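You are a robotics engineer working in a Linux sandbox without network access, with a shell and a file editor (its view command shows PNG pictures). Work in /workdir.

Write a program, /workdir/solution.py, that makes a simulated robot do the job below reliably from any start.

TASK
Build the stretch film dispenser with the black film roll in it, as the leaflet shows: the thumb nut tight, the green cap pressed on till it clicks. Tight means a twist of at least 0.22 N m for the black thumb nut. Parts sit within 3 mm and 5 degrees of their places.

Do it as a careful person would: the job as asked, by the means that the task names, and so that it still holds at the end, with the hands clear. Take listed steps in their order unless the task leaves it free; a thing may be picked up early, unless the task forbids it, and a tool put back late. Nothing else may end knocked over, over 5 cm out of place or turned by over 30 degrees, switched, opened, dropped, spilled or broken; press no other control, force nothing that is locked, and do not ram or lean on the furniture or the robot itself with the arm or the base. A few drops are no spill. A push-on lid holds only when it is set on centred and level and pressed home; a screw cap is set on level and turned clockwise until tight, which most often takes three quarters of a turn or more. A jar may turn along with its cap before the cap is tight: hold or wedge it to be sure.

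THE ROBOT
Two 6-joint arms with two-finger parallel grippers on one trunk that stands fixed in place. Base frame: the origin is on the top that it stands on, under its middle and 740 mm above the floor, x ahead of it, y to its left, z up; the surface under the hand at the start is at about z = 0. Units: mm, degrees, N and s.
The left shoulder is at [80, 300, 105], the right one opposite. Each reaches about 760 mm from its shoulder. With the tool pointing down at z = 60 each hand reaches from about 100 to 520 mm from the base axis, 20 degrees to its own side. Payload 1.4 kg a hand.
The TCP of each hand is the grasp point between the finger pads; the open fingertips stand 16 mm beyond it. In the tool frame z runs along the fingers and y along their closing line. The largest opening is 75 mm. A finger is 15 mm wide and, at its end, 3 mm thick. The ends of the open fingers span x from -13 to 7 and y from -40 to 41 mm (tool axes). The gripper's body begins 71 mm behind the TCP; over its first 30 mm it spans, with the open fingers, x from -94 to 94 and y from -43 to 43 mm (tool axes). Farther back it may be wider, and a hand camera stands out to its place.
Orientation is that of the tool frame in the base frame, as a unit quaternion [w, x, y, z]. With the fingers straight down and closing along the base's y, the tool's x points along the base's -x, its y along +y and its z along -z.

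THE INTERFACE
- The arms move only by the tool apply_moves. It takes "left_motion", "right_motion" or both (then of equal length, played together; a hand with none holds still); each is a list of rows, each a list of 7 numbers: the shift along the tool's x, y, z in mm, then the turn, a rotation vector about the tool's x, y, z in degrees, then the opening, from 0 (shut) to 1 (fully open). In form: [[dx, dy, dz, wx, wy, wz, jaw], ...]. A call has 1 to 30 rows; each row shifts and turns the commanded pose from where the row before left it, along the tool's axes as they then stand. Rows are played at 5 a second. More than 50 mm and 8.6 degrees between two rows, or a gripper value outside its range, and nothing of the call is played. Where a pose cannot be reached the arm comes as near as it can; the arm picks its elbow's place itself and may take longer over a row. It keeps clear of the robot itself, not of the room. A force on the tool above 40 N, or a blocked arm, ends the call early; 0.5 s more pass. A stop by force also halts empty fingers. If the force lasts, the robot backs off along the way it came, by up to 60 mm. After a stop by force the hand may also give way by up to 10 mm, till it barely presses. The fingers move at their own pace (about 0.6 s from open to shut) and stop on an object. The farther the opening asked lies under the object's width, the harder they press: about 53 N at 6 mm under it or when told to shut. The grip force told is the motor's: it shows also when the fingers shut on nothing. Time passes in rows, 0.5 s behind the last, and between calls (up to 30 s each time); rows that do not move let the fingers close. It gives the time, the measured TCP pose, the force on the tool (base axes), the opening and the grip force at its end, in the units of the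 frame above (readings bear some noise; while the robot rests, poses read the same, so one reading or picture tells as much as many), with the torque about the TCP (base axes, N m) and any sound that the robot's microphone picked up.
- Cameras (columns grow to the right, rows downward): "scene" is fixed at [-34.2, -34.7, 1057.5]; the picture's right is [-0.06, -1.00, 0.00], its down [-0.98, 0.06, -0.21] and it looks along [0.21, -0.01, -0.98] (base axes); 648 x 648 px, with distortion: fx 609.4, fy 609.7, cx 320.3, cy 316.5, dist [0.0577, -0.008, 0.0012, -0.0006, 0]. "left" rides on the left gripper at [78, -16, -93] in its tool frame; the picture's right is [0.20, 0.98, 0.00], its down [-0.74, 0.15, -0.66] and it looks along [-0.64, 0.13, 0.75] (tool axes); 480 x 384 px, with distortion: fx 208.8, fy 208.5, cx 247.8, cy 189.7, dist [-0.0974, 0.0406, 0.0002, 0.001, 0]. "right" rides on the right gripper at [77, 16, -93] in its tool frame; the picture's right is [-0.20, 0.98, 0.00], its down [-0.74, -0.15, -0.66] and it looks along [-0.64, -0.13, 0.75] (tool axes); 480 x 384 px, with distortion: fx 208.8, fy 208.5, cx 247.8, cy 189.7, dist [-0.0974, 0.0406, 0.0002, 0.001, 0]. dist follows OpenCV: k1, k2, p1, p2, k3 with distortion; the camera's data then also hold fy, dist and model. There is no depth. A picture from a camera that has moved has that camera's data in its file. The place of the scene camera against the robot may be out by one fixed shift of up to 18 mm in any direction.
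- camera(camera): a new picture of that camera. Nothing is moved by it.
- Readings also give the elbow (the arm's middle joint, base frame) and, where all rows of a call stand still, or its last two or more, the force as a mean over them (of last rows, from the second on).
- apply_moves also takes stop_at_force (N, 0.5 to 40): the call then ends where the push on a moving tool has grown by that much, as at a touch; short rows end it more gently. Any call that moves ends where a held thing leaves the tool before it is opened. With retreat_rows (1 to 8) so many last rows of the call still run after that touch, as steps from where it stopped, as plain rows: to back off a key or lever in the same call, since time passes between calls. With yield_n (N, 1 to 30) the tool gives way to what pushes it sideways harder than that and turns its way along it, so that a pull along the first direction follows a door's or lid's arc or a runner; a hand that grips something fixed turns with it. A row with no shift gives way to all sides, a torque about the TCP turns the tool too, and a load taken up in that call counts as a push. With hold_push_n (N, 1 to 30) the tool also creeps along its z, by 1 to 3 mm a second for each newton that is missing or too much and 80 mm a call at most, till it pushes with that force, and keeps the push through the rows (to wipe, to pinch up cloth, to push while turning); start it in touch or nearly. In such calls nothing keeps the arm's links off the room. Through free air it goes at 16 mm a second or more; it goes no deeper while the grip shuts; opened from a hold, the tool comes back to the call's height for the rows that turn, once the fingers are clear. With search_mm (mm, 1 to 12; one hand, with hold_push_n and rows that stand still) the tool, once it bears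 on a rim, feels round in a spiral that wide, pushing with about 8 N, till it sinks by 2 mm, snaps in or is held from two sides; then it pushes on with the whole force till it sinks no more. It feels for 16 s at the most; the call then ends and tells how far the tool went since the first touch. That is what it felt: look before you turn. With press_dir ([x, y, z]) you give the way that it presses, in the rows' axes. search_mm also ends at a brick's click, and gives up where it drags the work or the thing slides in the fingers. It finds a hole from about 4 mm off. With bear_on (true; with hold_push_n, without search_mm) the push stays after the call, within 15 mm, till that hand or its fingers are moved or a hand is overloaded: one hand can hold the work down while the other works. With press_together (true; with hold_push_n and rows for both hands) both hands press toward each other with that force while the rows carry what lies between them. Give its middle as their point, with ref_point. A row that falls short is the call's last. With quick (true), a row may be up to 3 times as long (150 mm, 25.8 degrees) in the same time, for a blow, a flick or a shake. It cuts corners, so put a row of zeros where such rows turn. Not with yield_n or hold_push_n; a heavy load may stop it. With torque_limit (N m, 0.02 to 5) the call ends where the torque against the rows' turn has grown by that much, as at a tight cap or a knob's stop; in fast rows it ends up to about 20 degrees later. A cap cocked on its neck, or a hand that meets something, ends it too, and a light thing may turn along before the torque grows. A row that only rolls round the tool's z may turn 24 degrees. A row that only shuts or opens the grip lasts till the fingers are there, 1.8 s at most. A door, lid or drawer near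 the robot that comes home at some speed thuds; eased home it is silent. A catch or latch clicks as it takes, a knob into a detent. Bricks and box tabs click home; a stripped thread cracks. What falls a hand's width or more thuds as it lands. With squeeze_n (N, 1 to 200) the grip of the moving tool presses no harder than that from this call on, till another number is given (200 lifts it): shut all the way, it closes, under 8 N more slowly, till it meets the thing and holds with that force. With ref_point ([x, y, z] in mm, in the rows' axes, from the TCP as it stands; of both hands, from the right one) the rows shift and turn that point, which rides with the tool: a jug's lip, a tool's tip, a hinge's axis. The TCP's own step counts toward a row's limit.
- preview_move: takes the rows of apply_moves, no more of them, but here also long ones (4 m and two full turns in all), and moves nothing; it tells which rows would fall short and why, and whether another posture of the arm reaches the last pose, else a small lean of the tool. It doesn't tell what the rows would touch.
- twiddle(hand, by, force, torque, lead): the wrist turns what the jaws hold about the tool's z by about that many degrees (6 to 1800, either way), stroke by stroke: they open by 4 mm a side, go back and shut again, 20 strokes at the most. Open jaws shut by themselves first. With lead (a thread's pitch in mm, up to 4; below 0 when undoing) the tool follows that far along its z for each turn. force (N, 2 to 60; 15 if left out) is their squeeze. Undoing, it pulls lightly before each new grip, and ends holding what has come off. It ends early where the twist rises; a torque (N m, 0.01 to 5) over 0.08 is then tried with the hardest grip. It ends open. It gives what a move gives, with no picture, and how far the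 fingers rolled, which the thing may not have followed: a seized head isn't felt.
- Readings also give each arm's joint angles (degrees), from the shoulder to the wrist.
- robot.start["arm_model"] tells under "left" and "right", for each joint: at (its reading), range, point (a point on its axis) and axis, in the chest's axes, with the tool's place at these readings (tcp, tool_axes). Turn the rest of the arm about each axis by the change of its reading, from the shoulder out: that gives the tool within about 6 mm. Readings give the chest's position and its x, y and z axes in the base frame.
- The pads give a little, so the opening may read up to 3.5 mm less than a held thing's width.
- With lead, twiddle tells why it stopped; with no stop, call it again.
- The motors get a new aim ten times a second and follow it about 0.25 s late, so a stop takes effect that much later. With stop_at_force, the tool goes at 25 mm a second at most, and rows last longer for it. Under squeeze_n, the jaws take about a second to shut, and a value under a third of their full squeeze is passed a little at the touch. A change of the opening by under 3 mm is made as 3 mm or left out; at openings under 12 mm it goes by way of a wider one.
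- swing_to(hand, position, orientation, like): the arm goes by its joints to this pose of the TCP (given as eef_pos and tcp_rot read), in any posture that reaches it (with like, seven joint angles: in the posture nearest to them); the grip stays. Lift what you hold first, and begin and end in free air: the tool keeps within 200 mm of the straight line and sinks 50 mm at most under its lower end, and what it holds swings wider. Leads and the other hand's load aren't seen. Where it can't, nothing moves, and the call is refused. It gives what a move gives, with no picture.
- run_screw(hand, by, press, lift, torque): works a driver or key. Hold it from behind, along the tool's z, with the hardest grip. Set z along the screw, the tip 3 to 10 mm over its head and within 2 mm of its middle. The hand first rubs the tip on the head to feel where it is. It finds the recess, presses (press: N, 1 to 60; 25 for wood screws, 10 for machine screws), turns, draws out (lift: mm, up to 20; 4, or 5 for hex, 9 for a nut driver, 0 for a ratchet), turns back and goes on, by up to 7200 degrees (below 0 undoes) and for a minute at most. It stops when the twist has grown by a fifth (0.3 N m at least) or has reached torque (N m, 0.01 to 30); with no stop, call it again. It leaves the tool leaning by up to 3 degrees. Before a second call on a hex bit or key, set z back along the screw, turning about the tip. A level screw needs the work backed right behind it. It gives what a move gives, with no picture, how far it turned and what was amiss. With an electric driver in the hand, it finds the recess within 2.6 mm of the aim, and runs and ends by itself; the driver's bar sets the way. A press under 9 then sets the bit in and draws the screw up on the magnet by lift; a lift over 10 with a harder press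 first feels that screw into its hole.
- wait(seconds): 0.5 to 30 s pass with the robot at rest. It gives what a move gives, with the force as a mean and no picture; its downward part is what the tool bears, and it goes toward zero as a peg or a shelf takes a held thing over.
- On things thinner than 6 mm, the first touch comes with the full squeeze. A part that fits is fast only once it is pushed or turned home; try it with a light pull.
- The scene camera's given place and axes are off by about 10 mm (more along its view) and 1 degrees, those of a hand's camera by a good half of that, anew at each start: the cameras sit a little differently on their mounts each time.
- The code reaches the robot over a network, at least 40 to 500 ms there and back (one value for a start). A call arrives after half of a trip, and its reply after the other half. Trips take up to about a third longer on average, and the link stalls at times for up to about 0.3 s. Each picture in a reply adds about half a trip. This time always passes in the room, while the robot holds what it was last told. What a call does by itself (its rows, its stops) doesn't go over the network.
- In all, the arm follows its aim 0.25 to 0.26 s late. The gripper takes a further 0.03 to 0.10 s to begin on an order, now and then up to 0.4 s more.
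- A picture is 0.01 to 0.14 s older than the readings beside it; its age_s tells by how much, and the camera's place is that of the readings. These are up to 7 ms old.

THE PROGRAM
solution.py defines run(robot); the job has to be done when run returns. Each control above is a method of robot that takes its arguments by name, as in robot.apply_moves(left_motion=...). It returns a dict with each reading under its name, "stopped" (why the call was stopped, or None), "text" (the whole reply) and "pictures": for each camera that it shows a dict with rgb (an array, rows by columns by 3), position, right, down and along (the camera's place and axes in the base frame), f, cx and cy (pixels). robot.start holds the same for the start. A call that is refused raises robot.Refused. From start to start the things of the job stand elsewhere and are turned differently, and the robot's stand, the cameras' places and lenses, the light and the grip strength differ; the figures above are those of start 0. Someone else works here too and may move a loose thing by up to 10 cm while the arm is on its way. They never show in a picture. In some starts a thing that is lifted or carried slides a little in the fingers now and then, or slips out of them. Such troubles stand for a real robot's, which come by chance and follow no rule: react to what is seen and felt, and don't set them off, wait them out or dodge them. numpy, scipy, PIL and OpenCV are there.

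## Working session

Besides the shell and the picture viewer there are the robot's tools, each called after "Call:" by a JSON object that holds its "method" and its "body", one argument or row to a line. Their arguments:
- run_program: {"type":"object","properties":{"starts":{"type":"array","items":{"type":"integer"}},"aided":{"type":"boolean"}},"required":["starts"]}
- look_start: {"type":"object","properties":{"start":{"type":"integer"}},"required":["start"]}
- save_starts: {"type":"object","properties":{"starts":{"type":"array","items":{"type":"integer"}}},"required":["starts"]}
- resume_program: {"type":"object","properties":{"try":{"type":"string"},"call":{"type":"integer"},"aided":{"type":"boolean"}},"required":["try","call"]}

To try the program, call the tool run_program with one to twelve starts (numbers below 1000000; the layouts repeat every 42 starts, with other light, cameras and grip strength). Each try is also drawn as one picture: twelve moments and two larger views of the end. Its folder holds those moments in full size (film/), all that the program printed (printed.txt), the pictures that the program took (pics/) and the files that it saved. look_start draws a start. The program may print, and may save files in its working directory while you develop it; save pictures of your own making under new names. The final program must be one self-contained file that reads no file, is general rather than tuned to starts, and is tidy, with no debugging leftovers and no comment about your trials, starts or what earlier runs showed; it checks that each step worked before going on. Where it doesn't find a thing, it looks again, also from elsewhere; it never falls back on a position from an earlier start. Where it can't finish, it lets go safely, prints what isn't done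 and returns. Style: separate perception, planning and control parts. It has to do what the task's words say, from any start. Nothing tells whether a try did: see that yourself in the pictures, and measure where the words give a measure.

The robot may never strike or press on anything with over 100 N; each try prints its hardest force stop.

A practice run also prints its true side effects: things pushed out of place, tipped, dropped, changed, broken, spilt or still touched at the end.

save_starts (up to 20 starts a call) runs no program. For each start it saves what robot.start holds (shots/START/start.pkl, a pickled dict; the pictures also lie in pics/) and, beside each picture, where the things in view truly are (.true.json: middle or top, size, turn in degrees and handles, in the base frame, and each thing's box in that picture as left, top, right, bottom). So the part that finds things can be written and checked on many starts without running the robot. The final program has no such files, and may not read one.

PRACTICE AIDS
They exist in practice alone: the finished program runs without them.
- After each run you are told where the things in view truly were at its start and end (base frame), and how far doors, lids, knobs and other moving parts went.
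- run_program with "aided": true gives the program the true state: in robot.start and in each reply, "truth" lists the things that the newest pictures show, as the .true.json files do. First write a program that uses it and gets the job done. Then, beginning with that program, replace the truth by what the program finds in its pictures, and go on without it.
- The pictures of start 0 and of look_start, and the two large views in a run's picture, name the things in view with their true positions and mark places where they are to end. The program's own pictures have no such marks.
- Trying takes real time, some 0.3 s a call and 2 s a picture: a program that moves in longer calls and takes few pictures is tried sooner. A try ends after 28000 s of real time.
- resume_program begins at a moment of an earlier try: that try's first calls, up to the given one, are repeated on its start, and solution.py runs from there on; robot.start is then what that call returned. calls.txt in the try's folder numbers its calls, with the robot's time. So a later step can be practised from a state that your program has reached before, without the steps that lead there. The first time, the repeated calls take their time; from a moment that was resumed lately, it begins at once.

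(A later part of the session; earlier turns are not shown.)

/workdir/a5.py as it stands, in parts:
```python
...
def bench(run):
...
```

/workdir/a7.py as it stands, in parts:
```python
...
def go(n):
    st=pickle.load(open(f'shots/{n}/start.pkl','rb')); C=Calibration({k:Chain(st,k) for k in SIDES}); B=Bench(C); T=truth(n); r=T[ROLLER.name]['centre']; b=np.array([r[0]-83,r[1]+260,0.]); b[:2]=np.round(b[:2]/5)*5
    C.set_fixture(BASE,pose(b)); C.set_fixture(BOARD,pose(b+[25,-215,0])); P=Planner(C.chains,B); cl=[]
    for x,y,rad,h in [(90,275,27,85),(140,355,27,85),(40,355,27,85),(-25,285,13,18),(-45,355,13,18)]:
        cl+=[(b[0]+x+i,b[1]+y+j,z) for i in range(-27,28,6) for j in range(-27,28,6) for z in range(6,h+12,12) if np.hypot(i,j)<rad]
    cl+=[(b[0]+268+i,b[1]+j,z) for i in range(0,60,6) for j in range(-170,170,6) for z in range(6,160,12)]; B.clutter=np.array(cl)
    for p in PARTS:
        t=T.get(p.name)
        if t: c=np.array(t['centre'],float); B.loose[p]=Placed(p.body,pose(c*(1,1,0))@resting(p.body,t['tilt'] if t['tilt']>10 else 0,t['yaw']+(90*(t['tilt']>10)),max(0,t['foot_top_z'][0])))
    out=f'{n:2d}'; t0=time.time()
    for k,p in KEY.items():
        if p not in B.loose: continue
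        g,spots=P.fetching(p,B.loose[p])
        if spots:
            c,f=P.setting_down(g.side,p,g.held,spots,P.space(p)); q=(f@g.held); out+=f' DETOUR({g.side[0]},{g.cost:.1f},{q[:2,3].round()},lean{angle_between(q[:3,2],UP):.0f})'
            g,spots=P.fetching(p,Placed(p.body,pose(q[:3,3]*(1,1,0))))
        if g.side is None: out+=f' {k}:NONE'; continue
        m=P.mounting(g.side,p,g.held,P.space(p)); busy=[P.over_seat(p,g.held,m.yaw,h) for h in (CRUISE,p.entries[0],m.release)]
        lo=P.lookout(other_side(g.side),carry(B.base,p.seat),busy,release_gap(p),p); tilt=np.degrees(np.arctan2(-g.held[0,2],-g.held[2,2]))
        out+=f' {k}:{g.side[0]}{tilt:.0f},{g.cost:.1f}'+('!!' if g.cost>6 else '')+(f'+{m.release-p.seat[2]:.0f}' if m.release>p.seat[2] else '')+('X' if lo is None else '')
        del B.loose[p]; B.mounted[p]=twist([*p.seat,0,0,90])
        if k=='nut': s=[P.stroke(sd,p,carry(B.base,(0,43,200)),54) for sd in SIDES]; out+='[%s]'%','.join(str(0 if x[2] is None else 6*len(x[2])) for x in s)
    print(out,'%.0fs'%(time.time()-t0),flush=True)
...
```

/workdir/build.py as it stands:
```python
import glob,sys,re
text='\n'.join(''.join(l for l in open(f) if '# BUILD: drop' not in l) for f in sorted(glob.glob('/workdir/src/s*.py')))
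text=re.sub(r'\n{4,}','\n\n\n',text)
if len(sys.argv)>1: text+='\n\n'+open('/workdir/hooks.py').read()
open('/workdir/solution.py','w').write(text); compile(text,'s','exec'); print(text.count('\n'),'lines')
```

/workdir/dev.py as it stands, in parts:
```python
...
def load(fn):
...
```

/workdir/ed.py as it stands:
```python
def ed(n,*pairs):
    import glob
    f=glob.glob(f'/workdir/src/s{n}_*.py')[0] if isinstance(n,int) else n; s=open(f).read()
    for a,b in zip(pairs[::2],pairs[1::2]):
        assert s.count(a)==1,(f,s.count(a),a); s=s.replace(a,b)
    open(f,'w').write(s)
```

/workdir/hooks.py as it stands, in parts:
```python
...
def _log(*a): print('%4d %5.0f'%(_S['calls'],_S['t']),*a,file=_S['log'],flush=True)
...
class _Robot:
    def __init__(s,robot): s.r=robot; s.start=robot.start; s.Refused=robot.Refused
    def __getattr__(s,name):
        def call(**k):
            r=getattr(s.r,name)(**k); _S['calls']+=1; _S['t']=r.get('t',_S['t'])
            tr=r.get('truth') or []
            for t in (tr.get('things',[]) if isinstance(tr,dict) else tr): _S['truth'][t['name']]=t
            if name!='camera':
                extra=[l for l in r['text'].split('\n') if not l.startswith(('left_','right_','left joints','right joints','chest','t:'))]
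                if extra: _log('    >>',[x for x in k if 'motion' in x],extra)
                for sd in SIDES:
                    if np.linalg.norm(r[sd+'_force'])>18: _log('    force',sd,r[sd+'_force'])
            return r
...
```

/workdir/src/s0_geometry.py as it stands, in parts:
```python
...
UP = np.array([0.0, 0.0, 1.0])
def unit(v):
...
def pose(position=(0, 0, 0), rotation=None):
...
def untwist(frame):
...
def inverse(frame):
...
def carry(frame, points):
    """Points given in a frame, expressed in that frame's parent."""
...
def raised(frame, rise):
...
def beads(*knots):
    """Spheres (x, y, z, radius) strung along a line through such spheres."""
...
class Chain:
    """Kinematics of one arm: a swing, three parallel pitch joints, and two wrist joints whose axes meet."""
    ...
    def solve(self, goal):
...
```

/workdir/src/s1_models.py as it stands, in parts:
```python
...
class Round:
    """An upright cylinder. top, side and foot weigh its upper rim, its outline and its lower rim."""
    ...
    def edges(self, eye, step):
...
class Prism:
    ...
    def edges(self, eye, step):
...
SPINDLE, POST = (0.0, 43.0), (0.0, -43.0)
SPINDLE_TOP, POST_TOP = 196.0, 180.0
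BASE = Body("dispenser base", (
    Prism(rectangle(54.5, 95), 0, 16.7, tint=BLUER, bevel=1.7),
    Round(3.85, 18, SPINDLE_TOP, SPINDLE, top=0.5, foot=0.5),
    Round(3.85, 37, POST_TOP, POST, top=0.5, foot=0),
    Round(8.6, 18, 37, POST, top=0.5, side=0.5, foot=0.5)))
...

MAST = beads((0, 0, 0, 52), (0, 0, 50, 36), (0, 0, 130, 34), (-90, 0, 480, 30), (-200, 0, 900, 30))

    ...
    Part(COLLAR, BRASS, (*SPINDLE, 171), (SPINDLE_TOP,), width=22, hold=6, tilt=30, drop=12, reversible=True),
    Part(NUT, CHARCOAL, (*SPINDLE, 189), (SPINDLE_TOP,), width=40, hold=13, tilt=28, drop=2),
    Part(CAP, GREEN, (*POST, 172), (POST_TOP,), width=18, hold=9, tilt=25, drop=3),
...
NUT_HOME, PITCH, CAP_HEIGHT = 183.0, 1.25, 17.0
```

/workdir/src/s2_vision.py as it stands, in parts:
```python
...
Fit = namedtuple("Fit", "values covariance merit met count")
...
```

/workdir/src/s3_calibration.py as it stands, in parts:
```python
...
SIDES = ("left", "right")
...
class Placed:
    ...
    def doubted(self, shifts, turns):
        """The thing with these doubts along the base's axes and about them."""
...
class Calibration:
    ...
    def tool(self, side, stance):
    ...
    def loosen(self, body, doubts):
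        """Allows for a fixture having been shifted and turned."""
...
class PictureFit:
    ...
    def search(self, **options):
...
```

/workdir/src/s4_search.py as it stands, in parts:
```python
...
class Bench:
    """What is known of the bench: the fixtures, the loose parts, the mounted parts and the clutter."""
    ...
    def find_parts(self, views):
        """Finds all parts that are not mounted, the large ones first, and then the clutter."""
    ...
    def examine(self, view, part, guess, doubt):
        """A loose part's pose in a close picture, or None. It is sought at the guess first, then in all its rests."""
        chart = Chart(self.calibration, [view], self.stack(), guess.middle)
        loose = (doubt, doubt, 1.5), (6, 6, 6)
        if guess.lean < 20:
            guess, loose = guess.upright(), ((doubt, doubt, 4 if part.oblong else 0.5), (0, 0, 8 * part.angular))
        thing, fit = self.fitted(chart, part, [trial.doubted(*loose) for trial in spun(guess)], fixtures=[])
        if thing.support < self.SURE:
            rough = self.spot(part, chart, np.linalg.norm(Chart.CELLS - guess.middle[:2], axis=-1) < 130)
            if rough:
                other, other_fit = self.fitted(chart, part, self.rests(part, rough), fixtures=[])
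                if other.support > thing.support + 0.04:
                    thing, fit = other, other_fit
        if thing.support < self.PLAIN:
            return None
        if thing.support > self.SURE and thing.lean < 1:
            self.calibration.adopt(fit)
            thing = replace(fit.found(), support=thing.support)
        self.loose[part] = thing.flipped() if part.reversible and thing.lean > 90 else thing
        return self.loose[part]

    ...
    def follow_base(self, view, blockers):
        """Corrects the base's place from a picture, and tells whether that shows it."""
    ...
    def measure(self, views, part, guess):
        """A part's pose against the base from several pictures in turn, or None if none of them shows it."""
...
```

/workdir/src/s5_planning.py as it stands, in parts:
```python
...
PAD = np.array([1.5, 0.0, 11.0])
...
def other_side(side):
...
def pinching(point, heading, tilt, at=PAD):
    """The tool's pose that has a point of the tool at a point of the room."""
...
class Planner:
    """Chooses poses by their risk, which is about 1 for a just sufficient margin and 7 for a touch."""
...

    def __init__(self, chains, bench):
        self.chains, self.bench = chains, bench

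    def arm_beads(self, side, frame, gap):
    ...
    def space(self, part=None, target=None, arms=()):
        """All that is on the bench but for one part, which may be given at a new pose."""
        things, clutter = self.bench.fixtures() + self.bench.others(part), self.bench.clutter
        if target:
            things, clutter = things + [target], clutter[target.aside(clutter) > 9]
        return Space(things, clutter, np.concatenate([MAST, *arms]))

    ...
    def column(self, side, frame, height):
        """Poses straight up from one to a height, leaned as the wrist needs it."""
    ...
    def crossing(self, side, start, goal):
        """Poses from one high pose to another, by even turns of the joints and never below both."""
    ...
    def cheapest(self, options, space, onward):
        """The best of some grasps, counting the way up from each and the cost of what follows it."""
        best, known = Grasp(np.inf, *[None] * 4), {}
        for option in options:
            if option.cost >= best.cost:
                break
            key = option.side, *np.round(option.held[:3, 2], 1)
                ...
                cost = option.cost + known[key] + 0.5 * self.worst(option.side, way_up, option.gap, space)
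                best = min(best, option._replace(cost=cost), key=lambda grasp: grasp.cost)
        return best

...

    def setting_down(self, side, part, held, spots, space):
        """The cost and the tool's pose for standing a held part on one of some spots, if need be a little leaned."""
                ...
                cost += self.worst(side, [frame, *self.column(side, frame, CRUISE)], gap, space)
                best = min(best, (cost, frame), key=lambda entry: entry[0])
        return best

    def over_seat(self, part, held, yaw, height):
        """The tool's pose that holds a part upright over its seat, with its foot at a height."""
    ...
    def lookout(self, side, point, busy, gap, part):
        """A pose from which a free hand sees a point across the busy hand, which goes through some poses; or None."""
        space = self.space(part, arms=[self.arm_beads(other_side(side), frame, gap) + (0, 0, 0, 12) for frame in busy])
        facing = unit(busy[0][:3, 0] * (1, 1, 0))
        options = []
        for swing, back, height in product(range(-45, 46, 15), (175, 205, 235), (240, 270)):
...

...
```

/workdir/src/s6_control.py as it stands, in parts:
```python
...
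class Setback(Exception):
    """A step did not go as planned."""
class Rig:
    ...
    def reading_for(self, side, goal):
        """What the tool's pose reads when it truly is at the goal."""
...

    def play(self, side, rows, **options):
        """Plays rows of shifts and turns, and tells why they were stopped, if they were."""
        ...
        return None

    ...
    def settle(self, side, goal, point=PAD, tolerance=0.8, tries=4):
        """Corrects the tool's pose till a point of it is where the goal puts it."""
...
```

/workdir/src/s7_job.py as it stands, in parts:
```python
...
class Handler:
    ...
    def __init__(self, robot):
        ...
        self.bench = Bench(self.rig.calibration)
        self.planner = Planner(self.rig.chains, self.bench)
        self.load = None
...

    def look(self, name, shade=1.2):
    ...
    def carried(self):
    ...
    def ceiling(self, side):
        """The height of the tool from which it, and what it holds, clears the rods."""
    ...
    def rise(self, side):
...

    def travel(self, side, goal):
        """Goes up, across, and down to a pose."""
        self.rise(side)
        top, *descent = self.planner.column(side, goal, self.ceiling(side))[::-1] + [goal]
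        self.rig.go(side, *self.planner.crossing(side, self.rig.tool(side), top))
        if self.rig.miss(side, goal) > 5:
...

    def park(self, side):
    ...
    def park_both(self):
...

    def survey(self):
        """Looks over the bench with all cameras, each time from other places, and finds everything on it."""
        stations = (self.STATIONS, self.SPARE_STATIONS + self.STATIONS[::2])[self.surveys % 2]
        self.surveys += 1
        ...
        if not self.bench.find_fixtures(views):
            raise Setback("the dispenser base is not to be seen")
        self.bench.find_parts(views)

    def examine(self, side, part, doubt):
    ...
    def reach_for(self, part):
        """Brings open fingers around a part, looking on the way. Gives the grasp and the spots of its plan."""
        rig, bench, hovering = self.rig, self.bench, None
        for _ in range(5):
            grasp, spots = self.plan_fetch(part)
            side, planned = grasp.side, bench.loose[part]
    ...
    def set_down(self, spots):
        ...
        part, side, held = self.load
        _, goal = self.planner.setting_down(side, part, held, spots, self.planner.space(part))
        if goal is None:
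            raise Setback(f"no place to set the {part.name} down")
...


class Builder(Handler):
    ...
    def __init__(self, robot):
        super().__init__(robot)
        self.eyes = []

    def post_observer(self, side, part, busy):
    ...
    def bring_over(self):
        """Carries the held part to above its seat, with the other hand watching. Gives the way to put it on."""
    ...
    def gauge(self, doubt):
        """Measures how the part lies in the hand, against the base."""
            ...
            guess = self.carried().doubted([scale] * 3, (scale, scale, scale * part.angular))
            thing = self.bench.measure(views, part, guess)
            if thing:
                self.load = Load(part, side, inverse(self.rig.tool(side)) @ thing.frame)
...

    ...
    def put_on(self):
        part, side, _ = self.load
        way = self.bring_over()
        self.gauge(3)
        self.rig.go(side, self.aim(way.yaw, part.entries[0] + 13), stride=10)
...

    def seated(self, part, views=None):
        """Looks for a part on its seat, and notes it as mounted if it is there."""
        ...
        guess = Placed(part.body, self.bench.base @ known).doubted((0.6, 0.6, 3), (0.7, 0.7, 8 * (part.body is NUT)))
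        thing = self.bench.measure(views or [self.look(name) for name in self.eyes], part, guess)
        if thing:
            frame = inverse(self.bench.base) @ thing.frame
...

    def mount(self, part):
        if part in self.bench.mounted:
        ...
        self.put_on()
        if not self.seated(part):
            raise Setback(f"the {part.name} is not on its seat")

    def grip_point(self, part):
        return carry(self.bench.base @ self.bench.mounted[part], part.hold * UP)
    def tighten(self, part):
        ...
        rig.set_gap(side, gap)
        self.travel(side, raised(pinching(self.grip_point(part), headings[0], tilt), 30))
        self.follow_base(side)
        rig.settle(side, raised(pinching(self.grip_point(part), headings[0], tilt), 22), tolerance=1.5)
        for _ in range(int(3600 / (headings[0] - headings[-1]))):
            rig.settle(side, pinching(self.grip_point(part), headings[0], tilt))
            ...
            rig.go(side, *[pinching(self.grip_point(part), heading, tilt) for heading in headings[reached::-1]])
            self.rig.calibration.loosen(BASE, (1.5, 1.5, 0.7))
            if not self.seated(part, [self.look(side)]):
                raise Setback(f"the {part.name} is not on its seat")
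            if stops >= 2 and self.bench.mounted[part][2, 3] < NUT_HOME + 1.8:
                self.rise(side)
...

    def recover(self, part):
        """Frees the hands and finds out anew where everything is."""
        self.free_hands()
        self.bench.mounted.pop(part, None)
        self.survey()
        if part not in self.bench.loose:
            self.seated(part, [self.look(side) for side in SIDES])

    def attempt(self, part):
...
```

Call:
{"method": "run_program", "body": {
  "starts": [1],
  "aided": true
}}

```text
start 1: the program ran to its end; ended at 226 s after 524 calls; force stops 0; side effects: none; picture: runs/037_start1/film.png
truly, at the start (base frame, mm): cork brake disc middle [183.0, 132.0, 5.0], turned 87.0 degrees; yellow core plug middle [347.0, 196.0, 14.0], turned -79.0 degrees; black film roll middle [517.0, 200.0, 53.0], turned 72.0 degrees; red core plug middle [456.0, -17.0, 18.0], turned -104.0 degrees; white guide roller middle [388.0, -245.0, 69.0], turned -90.0 degrees; bridge bar middle [330.0, -200.0, 23.0], turned -90.0 degrees; brass collar middle [194.0, -245.0, 6.0], turned -108.0 degrees; black thumb nut middle [82.0, -42.0, 10.0], turned 72.0 degrees; green end cap middle [161.0, 54.0, 9.0], turned -151.0 degrees; amber shade middle [395.0, 290.0, 43.0], turned 90.0 degrees; amber shade middle [445.0, 370.0, 43.0], turned 90.0 degrees; amber shade middle [345.0, 370.0, 43.0], turned 90.0 degrees; silver knob middle [280.0, 300.0, 9.0], turned 90.0 degrees; silver knob middle [260.0, 370.0, 9.0], turned 90.0 degrees; brass sleeve middle [435.0, 485.0, 15.0], turned 90.0 degrees; brass sleeve middle [435.0, 570.0, 15.0], turned 90.0 degrees
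truly, at the end (base frame, mm): cork brake disc middle [183.0, 132.0, 5.0], turned 87.0 degrees; yellow core plug middle [347.0, 196.0, 14.0], turned -79.0 degrees; black film roll middle [517.0, 200.0, 53.0], turned 72.0 degrees; red core plug middle [456.0, -17.0, 18.0], turned -104.0 degrees; white guide roller middle [388.0, -245.0, 69.0], turned -90.0 degrees; bridge bar middle [330.0, -200.0, 23.0], turned -90.0 degrees; brass collar middle [194.0, -245.0, 6.0], turned -108.0 degrees; black thumb nut middle [82.0, -42.0, 10.0], turned 72.0 degrees; green end cap middle [161.0, 54.0, 9.0], turned -151.0 degrees; amber shade middle [345.0, 370.0, 43.0], turned 90.0 degrees; silver knob middle [260.0, 370.0, 9.0], turned 90.0 degrees; silver knob middle [280.0, 300.0, 9.0], turned 90.0 degrees; amber shade middle [395.0, 290.0, 43.0], turned 90.0 degrees; amber shade middle [445.0, 370.0, 43.0], turned 90.0 degrees; table lamp base middle [310.0, 570.0, 41.0], turned -90.0 degrees; brass sleeve middle [435.0, 485.0, 15.0], turned 90.0 degrees
['stopped', 'text', 'every row is in reach', 'truth', 'pictures']
```

```bash
cd /workdir && export OMP_NUM_THREADS=1 OPENBLAS_NUM_THREADS=1; cat > t.py <<'EOF'
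from dev import *
import re,collections
out,st=pickle.load(open('runs/037_start1/prev.pkl','rb')); ch={k:Chain(st,k) for k in SIDES}
print(collections.Counter(re.sub(r'[\d.]+','#',t)[:170] for *_,t in out).most_common(8))
im=np.full((440,1000,3),255,np.uint8); px=lambda p:(int(500-p[1]),int(400-p[0]))
for c in ch.values(): cv2.circle(im,px(c.foot),48,(0,0,0))
cv2.circle(im,px((0,0)),52,(0,0,0))
for side,g,n,t in out:
    bad='body' in t; cam=carry(g,(87,0,-103)); tip=carry(g,PAD); m=re.search(r'short by ([\d.]+) mm',t)
    if bad: cv2.line(im,px(tip),px(cam),(0,0,255) if side=='left' else (255,0,0),1); cv2.circle(im,px(cam),3,(0,0,255),-1); cv2.putText(im,'%d/%d'%(cam[2],float(m.group(1)) if m else -1),px(cam),0,.35,(0,0,0))
    else: cv2.circle(im,px(cam),2,(0,160,0) if cam[2]<55 else (200,200,200),-1); cv2.circle(im,px(tip),1,(0,200,200),-1)
cv2.imwrite('v/m.png',im)
EOF
python3 t.py
```

```text
[('every row is in reach', 478), ("left hand would fall short: row # (row #: the arm would meet the robot's body; short by # mm and # degrees; no clear posture reaches the last pose from here; it does with", 14), ("right hand would fall short: row # (row #: the arm would meet the robot's body; short by # mm and # degrees; no clear posture reaches the last pose from here; it does wit", 9), ("left hand would fall short: row # (row #: the arm would meet the robot's body; short by # mm and # degrees; no clear posture reaches the last pose from here)", 3), ("right hand would fall short: row # (row #: the arm would meet the robot's body; short by # mm and # degrees; no clear posture reaches the last pose from here)", 3), ('left hand would fall short: row #, #, #, #, # (row #: joint # at its end (# is at the shoulder); short by # mm and # degrees; another posture of the arm reaches the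 last ', 2), ('right hand would fall short: row #, #, #, # (row #: joint # at its end (# is at the shoulder); short by # mm and # degrees; another posture of the arm reaches the last po', 2), ("left hand would fall short: row # (row #: the arm would meet the robot's body; short by # mm and # degrees; another posture of the arm reaches the last pose)", 1)]
```

View /workdir/v/m.png

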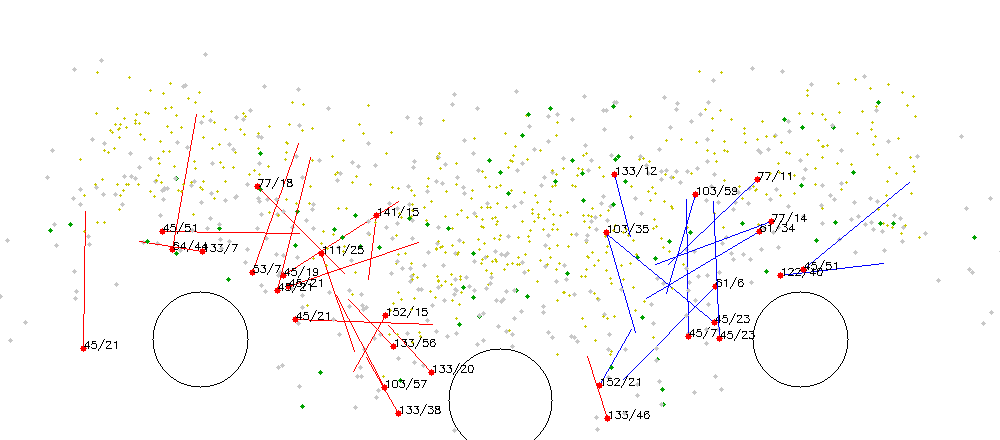

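```bash
cd /workdir && export OMP_NUM_THREADS=1 OPENBLAS_NUM_THREADS=1; python3 - <<'EOF'
from ed import ed
ed(1,'''MAST = beads(''','''def foot_beads(chain):
    """Spheres that fill an arm's foot and the room that the robot keeps free over its plate."""
    plate = beads((-20, -65, 0, 42), (15, -65, 0, 42), (15, 65, 0, 42), (-20, 65, 0, 42))
    return np.concatenate([plate, beads((0, 0, 25, 48), (0, 0, 110, 48))]) + (*chain.foot, 0)


MAST = beads(''','Round(3.85, 18, SPINDLE_TOP, SPINDLE','Round(3.85, 18, SPINDLE_TOP - 1.5, SPINDLE','Round(3.85, 37, POST_TOP, POST','Round(3.85, 37, POST_TOP - 1.5, POST','(*SPINDLE, 189)','(*SPINDLE, 190)')
ed(4,'''        if thing.support < self.SURE:
''','''        if thing.support < (self.SURE if doubt > 5 else self.PLAIN):
''')
ed(5,'''    def __init__(self, chains, bench):
        self.chains, self.bench = chains, bench
''','''    def __init__(self, chains, bench, allowed):
        """allowed(side, pose) tells whether the robot would let a hand come down to a pose."""
        self.chains, self.bench, self.allowed = chains, bench, allowed
        self.stand = np.concatenate([MAST, *map(foot_beads, chains.values())])
''','np.concatenate([MAST, *arms])','np.concatenate([self.stand, *arms])',
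'''                best = min(best, option._replace(cost=cost), key=lambda grasp: grasp.cost)
''','''                if cost < best.cost and self.allowed(option.side, option.frame):
                    best = option._replace(cost=cost)
''','''                best = min(best, (cost, frame), key=lambda entry: entry[0])
        return best

    def over_seat''','''                if cost < best[0] and (not checked or self.allowed(side, frame)):
                    best = cost, frame
        return best

    def over_seat''','held, spots, space):','held, spots, space, checked=False):',
'''        space = self.space(part, arms=[self.arm_beads(other_side(side), frame, gap) + (0, 0, 0, 12) for frame in busy])
        facing = unit(busy[0][:3, 0] * (1, 1, 0))
''','''        space = self.space(part, arms=[self.arm_beads(other_side(side), frame, gap) + (0, 0, 0, 12) for frame in busy])
        facing = unit(sum((frame[:3, 0] for frame in busy), UP) * (1, 1, 0))
''')
ed(6,'''    def play(self''','''    def allows(self, side, goals):
        """Whether the robot would go through some poses without meeting itself or an end of a joint."""
        frames = [self.stance[side].frame] + [self.reading_for(side, goal) for goal in goals]
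        motion = [[*map(float, untwist(inverse(a) @ b)), 1.0] for a, b in zip(frames, frames[1:])]
        try:
            return "fall short" not in self.robot.preview_move(**{side + "_motion": motion})["text"]
        except self.robot.Refused:
            return False

    def play(self''')
ed(7,'Planner(self.rig.chains, self.bench)','Planner(self.rig.chains, self.bench, self.allowed)',
'''    def travel(self, side, goal):
        """Goes up, across, and down to a pose."""
        self.rise(side)
        top, *descent = self.planner.column(side, goal, self.ceiling(side))[::-1] + [goal]
''','''    def descent(self, side, goal):
        return self.planner.column(side, goal, self.ceiling(side))[::-1] + [goal]

    def allowed(self, side, goal):
        ascent = self.planner.column(side, self.rig.tool(side), self.ceiling(side))[-1:]
        top, *descent = self.descent(side, raised(goal, -2))
        return self.rig.allows(side, ascent + self.planner.crossing(side, ascent[0], top) + descent)

    def travel(self, side, goal):
        """Goes up, across, and down to a pose."""
        self.rise(side)
        top, *descent = self.descent(side, goal)
''','''    def survey(self):
        """Looks over the bench with all cameras, each time from other places, and finds everything on it."""
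''','''    def survey(self):
        """Looks over the bench with all cameras, each time from other places. Finds the fixtures; gives the pictures."""
''','''            raise Setback("the dispenser base is not to be seen")
        self.bench.find_parts(views)
''','''            raise Setback("the dispenser base is not to be seen")
        return views
''','''        rig, bench, hovering = self.rig, self.bench, None
''','''        rig, bench, hovering = self.rig, self.bench, None
        self.park_both()
''','self.planner.space(part))\n        if goal is None','self.planner.space(part), checked=True)\n        if goal is None',
'''        self.travel(side, raised(pinching(self.grip_point(part), headings[0], tilt), 30))
        self.follow_base(side)
        rig.settle(side, raised(pinching(self.grip_point(part), headings[0], tilt), 22), tolerance=1.5)
''','''        self.travel(side, raised(pinching(self.grip_point(part), headings[0], tilt), 25))
        self.check_seat(part, side)
        rig.settle(side, raised(pinching(self.grip_point(part), headings[0], tilt), 20), tolerance=1.5)
''','''            self.rig.calibration.loosen(BASE, (1.5, 1.5, 0.7))
            if not self.seated(part, [self.look(side)]):
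                raise Setback(f"the {part.name} is not on its seat")
            if stops >= 2 and self.bench.mounted[part][2, 3] < NUT_HOME + 1.8:''','''            self.check_seat(part, side)
            if stops >= 2 and self.bench.mounted[part][2, 3] < NUT_HOME + 3:''',
'''        self.follow_base(side)
        top = carry''','''        self.check_seat(part, side)
        top = carry''',
'''    def seated(self, part, views=None):''','''    def seated(self, part, views):''',
'''self.bench.measure(views or [self.look(name) for name in self.eyes], part, guess)
        if thing:''','''self.bench.measure(views, part, guess)
        if thing and thing.support > Bench.PLAIN:''',
'''    def mount(self, part):''','''    def check_seat(self, part, *cameras):
        self.rig.calibration.loosen(BASE, (1.5, 1.5, 0.7))
        if not self.seated(part, [self.look(name) for name in cameras]):
            raise Setback(f"the {part.name} is not on its seat")

    def mount(self, part):''','''        if not self.seated(part):
            raise Setback(f"the {part.name} is not on its seat")

    def grip''','''        self.check_seat(part, *self.eyes)

    def grip''','''        self.bench.mounted.pop(part, None)
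        self.survey()
        if part not in self.bench.loose:
            self.seated(part, [self.look(side) for side in SIDES])
''','''        views = self.survey()
        if part in self.tried:
            self.seated(part, [self.view_seat(side, part) for side in SIDES])
        self.bench.find_parts(views)
''','''    def recover(self, part):''','''    def view_seat(self, side, part):
        lookout = self.planner.lookout(side, carry(self.bench.base, part.seat), [], 0, part)
        if lookout is not None:
            self.travel(side, lookout)
        view = self.look(side)
        self.park(side)
        return view

    def recover(self, part):''','''        self.eyes = []
''','''        self.eyes, self.tried = [], set()
''','''        way = self.bring_over()
''','''        self.tried.add(part)
        way = self.bring_over()
''')
ed('hooks.py',"if name!='camera':","if name=='preview_move':\n                if 'short' in r['text']: _log('    veto',r['text'][:150])\n            elif name!='camera':")
EOF
sed -i 's/Planner(C.chains,B)/Planner(C.chains,B,lambda *a:True)/' a7.py; python3 build.py dev
```

```text
2195 lines
```

Call:
{"method": "run_program", "body": {
  "starts": [1],
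  "aided": true
}}

```text
start 1: the program ran to its end; ended at 1326 s after 811 calls; force stops 0; side effects: none; picture: runs/038_start1/film.png
truly, at the start (base frame, mm): cork brake disc middle [183.0, 132.0, 5.0], turned 87.0 degrees; yellow core plug middle [347.0, 196.0, 14.0], turned -79.0 degrees; black film roll middle [517.0, 200.0, 53.0], turned 72.0 degrees; red core plug middle [456.0, -17.0, 18.0], turned -104.0 degrees; white guide roller middle [388.0, -245.0, 69.0], turned -90.0 degrees; bridge bar middle [330.0, -200.0, 23.0], turned -90.0 degrees; brass collar middle [194.0, -245.0, 6.0], turned -108.0 degrees; black thumb nut middle [82.0, -42.0, 10.0], turned 72.0 degrees; green end cap middle [161.0, 54.0, 9.0], turned -151.0 degrees; amber shade middle [395.0, 290.0, 43.0], turned 90.0 degrees; amber shade middle [445.0, 370.0, 43.0], turned 90.0 degrees; amber shade middle [345.0, 370.0, 43.0], turned 90.0 degrees; silver knob middle [280.0, 300.0, 9.0], turned 90.0 degrees; silver knob middle [260.0, 370.0, 9.0], turned 90.0 degrees; brass sleeve middle [435.0, 485.0, 15.0], turned 90.0 degrees; brass sleeve middle [435.0, 570.0, 15.0], turned 90.0 degrees
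truly, at the end (base frame, mm): cork brake disc middle [305.0, 57.0, 23.0], turned 114.0 degrees; yellow core plug middle [305.0, 57.0, 42.0], turned -163.0 degrees; black film roll middle [306.0, 57.0, 90.0], turned 34.0 degrees; red core plug middle [305.0, 58.0, 143.0], turned -98.0 degrees; white guide roller middle [305.0, -27.0, 99.0], turned -54.0 degrees; bridge bar middle [305.0, 14.0, 166.0], turned -90.0 degrees; brass collar middle [305.0, 58.0, 177.0], turned -58.0 degrees; black thumb nut middle [305.0, 58.0, 193.0], turned -84.0 degrees; green end cap middle [305.0, -27.0, 180.0], turned -175.0 degrees; amber shade middle [345.0, 370.0, 43.0], turned 90.0 degrees; silver knob middle [260.0, 370.0, 9.0], turned 90.0 degrees; silver knob middle [280.0, 300.0, 9.0], turned 90.0 degrees; amber shade middle [395.0, 290.0, 43.0], turned 90.0 degrees; amber shade middle [445.0, 370.0, 43.0], turned 90.0 degrees; brass sleeve middle [435.0, 485.0, 15.0], turned 90.0 degrees; table lamp base middle [310.0, 570.0, 41.0], turned -90.0 degrees
The dispenser is built.
real 647 cpu 95 robot 1326
```

```bash
cd /workdir && mkdir -p keep && python3 build.py && cp solution.py keep/v1.py && python3 build.py dev && ./lg 038 440 | grep -v "plan_fetch\|lower\|align" | sed 's/moved \[[^]]*\]//; s/axis \[[^]]*\]//' | cut -c1-150; grep -c veto runs/038*/log.txt; grep ">>\|force" runs/038*/log.txt | head
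```

```text
2116 lines
2195 lines
 443 674 take gap 19.2 2s
 450 685 #60 follow_base right True [1.1 3.1 0.2] 0.1s
 450 685 bring_over Mounting(cost=0.0, yaw=50, release=171) ['left', 'right'] 0s
 452 685 #61 measure collar  in base [-5.8 46.4 215.3]  sup 0.88 truth [-9. 48.] z216.0 tilt1 0.5s
 455 688 #62 measure collar  in base [0.2 45.4 208.7]  sup 0.83 truth [-2. 47.] z209.0 tilt2 0.8s
 461 695 #63 measure collar  in base [0.3 43.4 203.3]  sup 0.79 truth [-2. 44.] z203.0 tilt2 0.7s
 468 706 thread foot 180.8 2s
 475 712 #64 measure collar  in base [-0.7 43.8 171.3]  sup 0.95 truth [0. 43.] z171.0 tilt0 0.6s
 475 712 attempt =========== collar True 5s
 484 732 #65 examine nut  lean 0 sup 0.78 rel [-224.9 -58.3] truth [-223. -57.] z0.0 tilt0 0.7s
 489 742 #66 examine nut  lean 0 sup 0.78 rel [-225. -60.2] truth [-223. -57.] z0.0 tilt0 0.7s
 494 749 #67 examine nut  lean 0 sup 0.77 rel [-225.6 -59.7] truth [-223. -57.] z0.0 tilt0 0.7s
 496 753 reach_for at [0.1 0.1 13.7] 3s
 500 761 take gap 38.6 3s
 508 775 #68 follow_base left True [-1. -2.6 0.1] 0.1s
 508 775 bring_over Mounting(cost=0.0, yaw=140, release=190) ['right', 'left'] 0s
 510 775 #69 measure nut  in base [1.1 46.5 218.1]  sup 0.89 truth [1. 47.] z217.0 tilt1 1.5s
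 513 780 #70 measure nut  in base [-1.3 42.3 209.5]  sup 0.86 truth [-1. 42.] z208.0 tilt1 1.2s
 522 790 #71 measure nut  in base [-0.1 42.3 205.7]  sup 0.96 truth [1. 42.] z205.0 tilt0 0.9s
 531 800 #72 measure nut  in base [-1.5 42.5 202.4]  sup 0.92 truth [-1. 42.] z201.0 tilt0 0.9s
 536 809 thread foot 191.0 3s
 543 815 #73 measure nut  in base [-1.7 41.3 191.8]  sup 0.83 truth [0. 42.] z190.0 tilt0 1.2s
 548 829 #74 measure nut  in base [0.1 43.4 190.6]  sup 0.80 truth [0. 42.] z190.0 tilt0 0.9s
 557 849 #75 measure nut  in base [0.1 43.7 190.3]  sup 0.89 truth [0. 42.] z190.0 tilt0 1.0s
 565 868 #76 measure nut  in base [0. 43.7 189.8]  sup 0.83 truth [0. 42.] z190.0 tilt0 1.1s
 575 889 #77 measure nut  in base [0.2 43.7 189.4]  sup 0.85 truth [0. 42.] z189.0 tilt0 1.3s
 585 910 #78 measure nut  in base [-0. 43.2 189.2]  sup 0.80 truth [0. 42.] z189.0 tilt0 1.3s
 597 933 #79 measure nut  in base [0.1 43.5 188.6]  sup 0.88 truth [0. 42.] z188.0 tilt0 0.9s
 607 954 #80 measure nut  in base [0.2 43.6 188.]  sup 0.83 truth [0. 42.] z188.0 tilt0 0.9s
 615 972 #81 measure nut  in base [0. 43.4 187.6]  sup 0.85 truth [0. 42.] z187.0 tilt0 0.9s
 624 991 #82 measure nut  in base [0.1 43.4 187.3]  sup 0.88 truth [0. 43.] z187.0 tilt0 1.2s
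 635 1014 #83 measure nut  in base [0. 43.4 186.7]  sup 0.80 truth [0. 43.] z187.0 tilt0 1.0s
 643 1032 #84 measure nut  in base [-0. 43.4 186.4]  sup 0.83 truth [0. 43.] z186.0 tilt0 0.9s
 651 1050 #85 measure nut  in base [0. 43.5 185.8]  sup 0.89 truth [0. 43.] z186.0 tilt0 0.9s
 660 1070 #86 measure nut  in base [0.2 43.5 185.3]  sup 0.85 truth [0. 43.] z185.0 tilt0 0.8s
 669 1089 #87 measure nut  in base [0.2 43.2 185.7]  sup 0.78 truth [0. 43.] z185.0 tilt0 0.9s
 677 1107 #88 measure nut  in base [0. 43.4 184.6]  sup 0.81 truth [0. 43.] z185.0 tilt0 1.2s
 688 1129 #89 measure nut  in base [-0.2 43.2 184.4]  sup 0.80 truth [0. 43.] z184.0 tilt0 1.2s
 697 1150 #90 measure nut  in base [0.4 43.2 184.7]  sup 0.75 truth [0. 43.] z184.0 tilt0 0.9s
 704 1167 #91 measure nut  in base [0.1 43.3 183.2]  sup 0.81 truth [0. 43.] z183.0 tilt0 0.9s
 713 1186 #92 measure nut  in base [0.1 43.5 182.9]  sup 0.85 truth [0. 43.] z183.0 tilt0 0.8s
 718 1196 >> ['left_motion'] ['stopped in row 6 (left hand): the torque grew by the amount asked; the commanded pose is now the measured one']
 722 1200 #93 measure nut  in base [0.1 43.3 183.3]  sup 0.80 truth [0. 43.] z183.0 tilt0 0.9s
 729 1210 >> ['left_motion'] ['stopped in row 4 (left hand): the torque grew by the amount asked; the commanded pose is now the measured one']
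 733 1214 #94 measure nut  in base [0.2 43.3 182.9]  sup 0.76 truth [0. 43.] z183.0 tilt0 1.0s
 734 1217 tighten 22s
 734 1217 attempt =========== nut True 32s
 742 1234 #95 examine cap  lean 0 sup 0.76 rel [-146.8 39.5] truth [-144. 39.] z0.0 tilt0 0.3s
 745 1237 #96 examine cap  lean 0 sup 0.84 rel [-145.9 39.4] truth [-144. 39.] z0.0 tilt0 0.3s
 751 1244 #97 examine cap  lean 0 sup 0.62 rel [-147.2 40.5] truth [-144. 39.] z0.0 tilt0 0.1s
 757 1252 reach_for at [-0.1 0.5 11.4] 2s
 763 1262 take gap 16.7 2s
 770 1272 #98 follow_base left True [-1.5 -2.9 0.4] 0.1s
 770 1272 bring_over Mounting(cost=0.0, yaw=140, release=172) ['right', 'left'] 0s
 772 1272 #99 measure cap  in base [1.9 -40.1 216.4]  sup 0.92 truth [-1. -42.] z218.0 tilt1 0.8s
 777 1278 #100 measure cap  in base [0.1 -44. 192.7]  sup 0.92 truth [-2. -46.] z194.0 tilt3 0.5s
 786 1288 #101 measure cap  in base [-0.2 -43.4 186.1]  sup 0.78 truth [-2. -45.] z187.0 tilt4 0.5s
 789 1294 thread foot 172.1 1s
 794 1298 #102 measure cap  in base [0.2 -43. 172.5]  sup 0.80 truth [0. -42.] z173.0 tilt0 0.5s
 800 1307 #103 measure cap  in base [0.3 -42.8 171.9]  sup 0.65 truth [0. -42.] z173.0 tilt0 0.2s
 806 1317 >> ['right_motion'] ['heard: snap']
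 808 1320 press 0s
 808 1320 attempt =========== cap True 5s
2
 718  1196     >> ['left_motion'] ['stopped in row 6 (left hand): the torque grew by the amount asked; the commanded pose is now the measured one']
 729  1210     >> ['left_motion'] ['stopped in row 4 (left hand): the torque grew by the amount asked; the commanded pose is now the measured one']
 806  1317     >> ['right_motion'] ['heard: snap']
```

View /workdir/runs/038_start1/film.png

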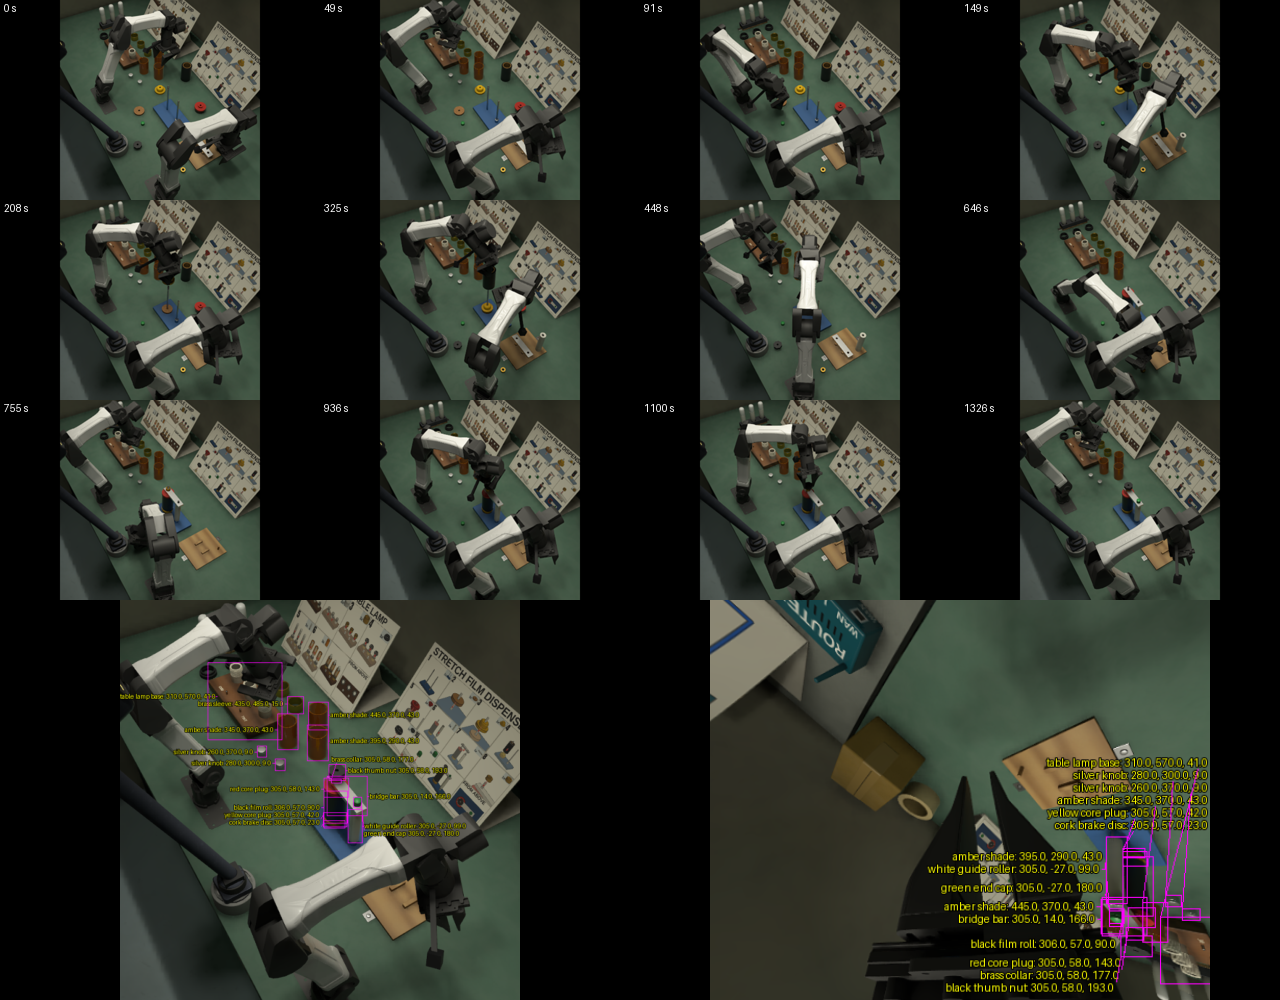

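```bash
cd /workdir && export OMP_NUM_THREADS=1 OPENBLAS_NUM_THREADS=1; SZ=80 python3 dbg.py 038 61 63 99 101
```

```text
61 measure
    left 1 sup 0.88 colour 0.78 met 26/28 lean 2 [308.84  72.14 221.27] [31.5] [37.]
    right 1 sup 0.31 colour 0.64 met 4/8 lean 2 [304.09  73.9  224.28] [53.] [61.]
63 measure
    left 1 sup 0.79 colour 0.80 met 22/27 lean 0 [316.09  67.93 209.29] [30.5] [36.]
    right 1 sup 0.18 colour 0.27 met 2/5 lean 1 [314.08  68.72 210.55] [55.5] [61.]
99 measure
    right 1 sup 0.92 colour 0.81 met 14/15 lean 3 [318.74 -19.11 223.94] [35.5] [37.]
    left 1 sup 0.06 colour 0.00 met 1/1 lean 2 [316.88 -20.94 225.45] [37.5] [42.]
101 measure
    right 1 sup 0.78 colour 0.81 met 11/14 lean 0 [317.26 -21.97 193.63] [44.] [45.]
    left 1 sup 0.06 colour 0.00 met 1/1 lean 0 [315.77 -23.27 194.89] [36.] [42.]
```

View /workdir/v/m.png

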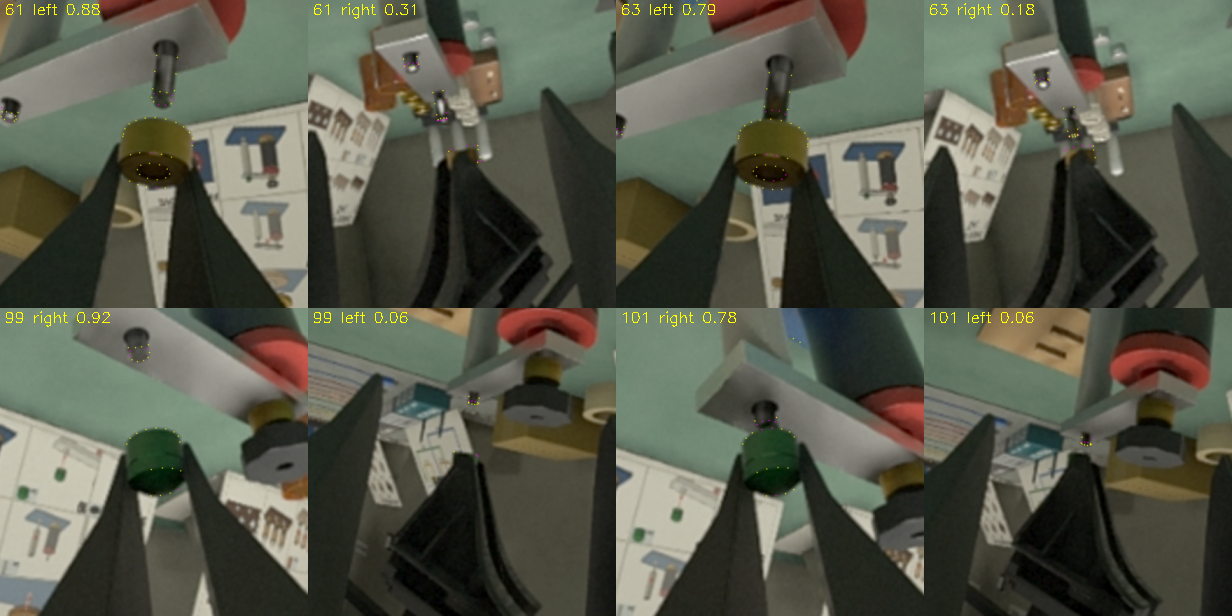

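```bash
cd /workdir && export OMP_NUM_THREADS=1 OPENBLAS_NUM_THREADS=1; sed -n '558,576p' runs/038*/calls.txt | tr '\n' ';'; ./lg 038 | grep "#61\|#62\|#63\|#99\|#100\|veto" | cut -c1-160; python3 - <<'EOF'
from ed import ed
ed(2,'''    EDGE_NOISE = 0.55
''','''    EDGE_NOISE, SWELLING = 0.55, 0.35
''','''        """Moves the values till the samples lie on the nearest edges."""
        information, merit, met, count = self.prior, 0.0, np.zeros(len(self.bodies)), np.zeros(len(self.bodies))
''','''        """Moves the values till the samples lie on the nearest edges. Each outline may also swell or shrink a little."""
        size, bodies = len(values), np.eye(len(self.bodies))
        prior = information = block_diag(self.prior, bodies / self.SWELLING ** 2)
        merit, met, count = 0.0, np.zeros(len(bodies)), np.zeros(len(bodies))
''','''            jacobian = (slopes * normals[:, :, None]).sum(1)
''','''            jacobian = np.c_[(slopes * normals[:, :, None]).sum(1), bodies[owner]]
''','''            step = np.zeros(len(values))
''','''            step, pull = np.zeros(len(prior)), np.r_[self.prior @ (self.mean - values), np.zeros(len(bodies))]
''','''                information = self.prior + jacobian.T @ (jacobian * weight[:, None])
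                step = np.linalg.solve(information, jacobian.T @ (weight * offsets) + self.prior @ (self.mean - values))
            values = values + step
''','''                information = prior + jacobian.T @ (jacobian * weight[:, None])
                step = np.linalg.solve(information, jacobian.T @ (weight * offsets) + pull)
            values = values + step[:size]
''','Fit(values, np.linalg.inv(information), merit','Fit(values, np.linalg.inv(information)[:size, :size], merit')
ed(5,'''product(range(-45, 46, 15), (175, 205, 235), (240, 270)):''','''product(range(-60, 61, 15), (130, 160, 190, 230), (240, 270)):''',
'''            cost = (along @ facing - 0.55) ** 2 + 0.003 * (back + height + abs(swing)) - 1.2
''','''            cost = 3 * (along @ facing - slant) ** 2 + 0.003 * (back + height + abs(swing))
''','''        options = []
        for swing, back''','''        slant, options = 0.75 if part.width < 45 and not part.oblong else 0.35, []
        for swing, back''')
ed(6,'''            self.play(side, [np.zeros(6)])
            self.play(side, [np.zeros(6)])
''','''            self.play(side, np.zeros((3, 6)))
''')
ed(7,'''    def gauge(self, doubt):''','''    def gauge(self, slide):''','''        for scale in (doubt, 3 * doubt):
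            guess = self.carried().doubted([scale] * 3, (scale, scale, scale * part.angular))
''','''        for doubts in ((1.5, 1.5, slide), (6, 6, 10)):
            guess = self.carried().doubted(doubts, np.array((1, 1, part.angular)) * doubts[2])
''')
EOF
python3 dbg.py 038 61 63 99 101; python3 build.py dev
```

```text
558 852.0 s apply_moves;559 853.8 s apply_moves;560 854.9 s apply_moves;561 860.1 s apply_moves;562 861.9 s apply_moves;563 863.0 s apply_moves;564 868.3 s apply_moves;565 868.7 s camera;566 871.0 s apply_moves;567 872.2 s apply_moves;568 873.4 s apply_moves;569 875.1 s apply_moves;570 876.2 s apply_moves;571 881.4 s apply_moves;572 882.7 s apply_moves;573 883.8 s apply_moves;574 888.9 s apply_moves;575 889.3 s camera;576 892.0 s apply_moves; 418 641 veto right hand would fall short: row 4, 5, 6, 7, 8, 9, 10, 11, 12, 13, 14, 15, 16, 17, 18 (row 4: the arm would meet the other arm; short by 17.0 mm a
 419 641 veto right hand would fall short: row 2, 3, 4, 5, 6, 7, 8, 9, 10, 11 (row 2: the arm would meet the other arm; short by 17.0 mm and 5.0 degrees; no cle
 452 685 #61 measure collar moved [-3.5 3. -1.6] in base [-5.8 46.4 215.3] axis [-2.1 -0.4] sup 0.88 truth [-9. 48.] z216.0 tilt1 0.5s
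 455 688 #62 measure collar moved [0.3 0.2 0.] in base [0.2 45.4 208.7] axis [0.2 0.2] sup 0.83 truth [-2. 47.] z209.0 tilt2 0.8s
 461 695 #63 measure collar moved [0.1 -0.2 1.] in base [0.3 43.4 203.3] axis [0.2 0.4] sup 0.79 truth [-2. 44.] z203.0 tilt2 0.7s
 772 1272 #99 measure cap moved [0.9 0.2 -1.2] in base [1.9 -40.1 216.4] axis [-2.4 -1.6] sup 0.92 truth [-1. -42.] z218.0 tilt1 0.8s
 777 1278 #100 measure cap moved [0.4 -0.3 0.2] in base [0.1 -44. 192.7] axis [-0.3 -0.3] sup 0.92 truth [-2. -46.] z194.0 tilt3 0.5s
61 measure
    left 1 sup 0.90 colour 0.79 met 25/27 lean 1 [310.11  71.3  220.47] [32.5] [37.]
    right 1 sup 0.10 colour 0.06 met 2/9 lean 1 [314.58  68.38 218.3 ] [54.5] [61.]
63 measure
    left 1 sup 0.90 colour 0.81 met 25/27 lean 1 [316.4   67.77 208.53] [31.5] [36.]
    right 1 sup 0.15 colour 0.45 met 2/6 lean 0 [316.02  67.7  208.81] [56.5] [61.]
99 measure
    right 1 sup 0.93 colour 0.82 met 14/15 lean 3 [319.22 -18.72 223.24] [35.] [37.]
    left 1 sup 0.06 colour 0.00 met 1/1 lean 2 [316.8  -21.12 225.09] [37.] [42.]
101 measure
    right 1 sup 0.73 colour 0.80 met 10/14 lean 0 [317.31 -21.96 193.05] [44.] [45.]
    left 1 sup 0.17 colour 0.00 met 3/4 lean 0 [314.84 -24.22 195.12] [37.5] [42.]
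2196 lines
```

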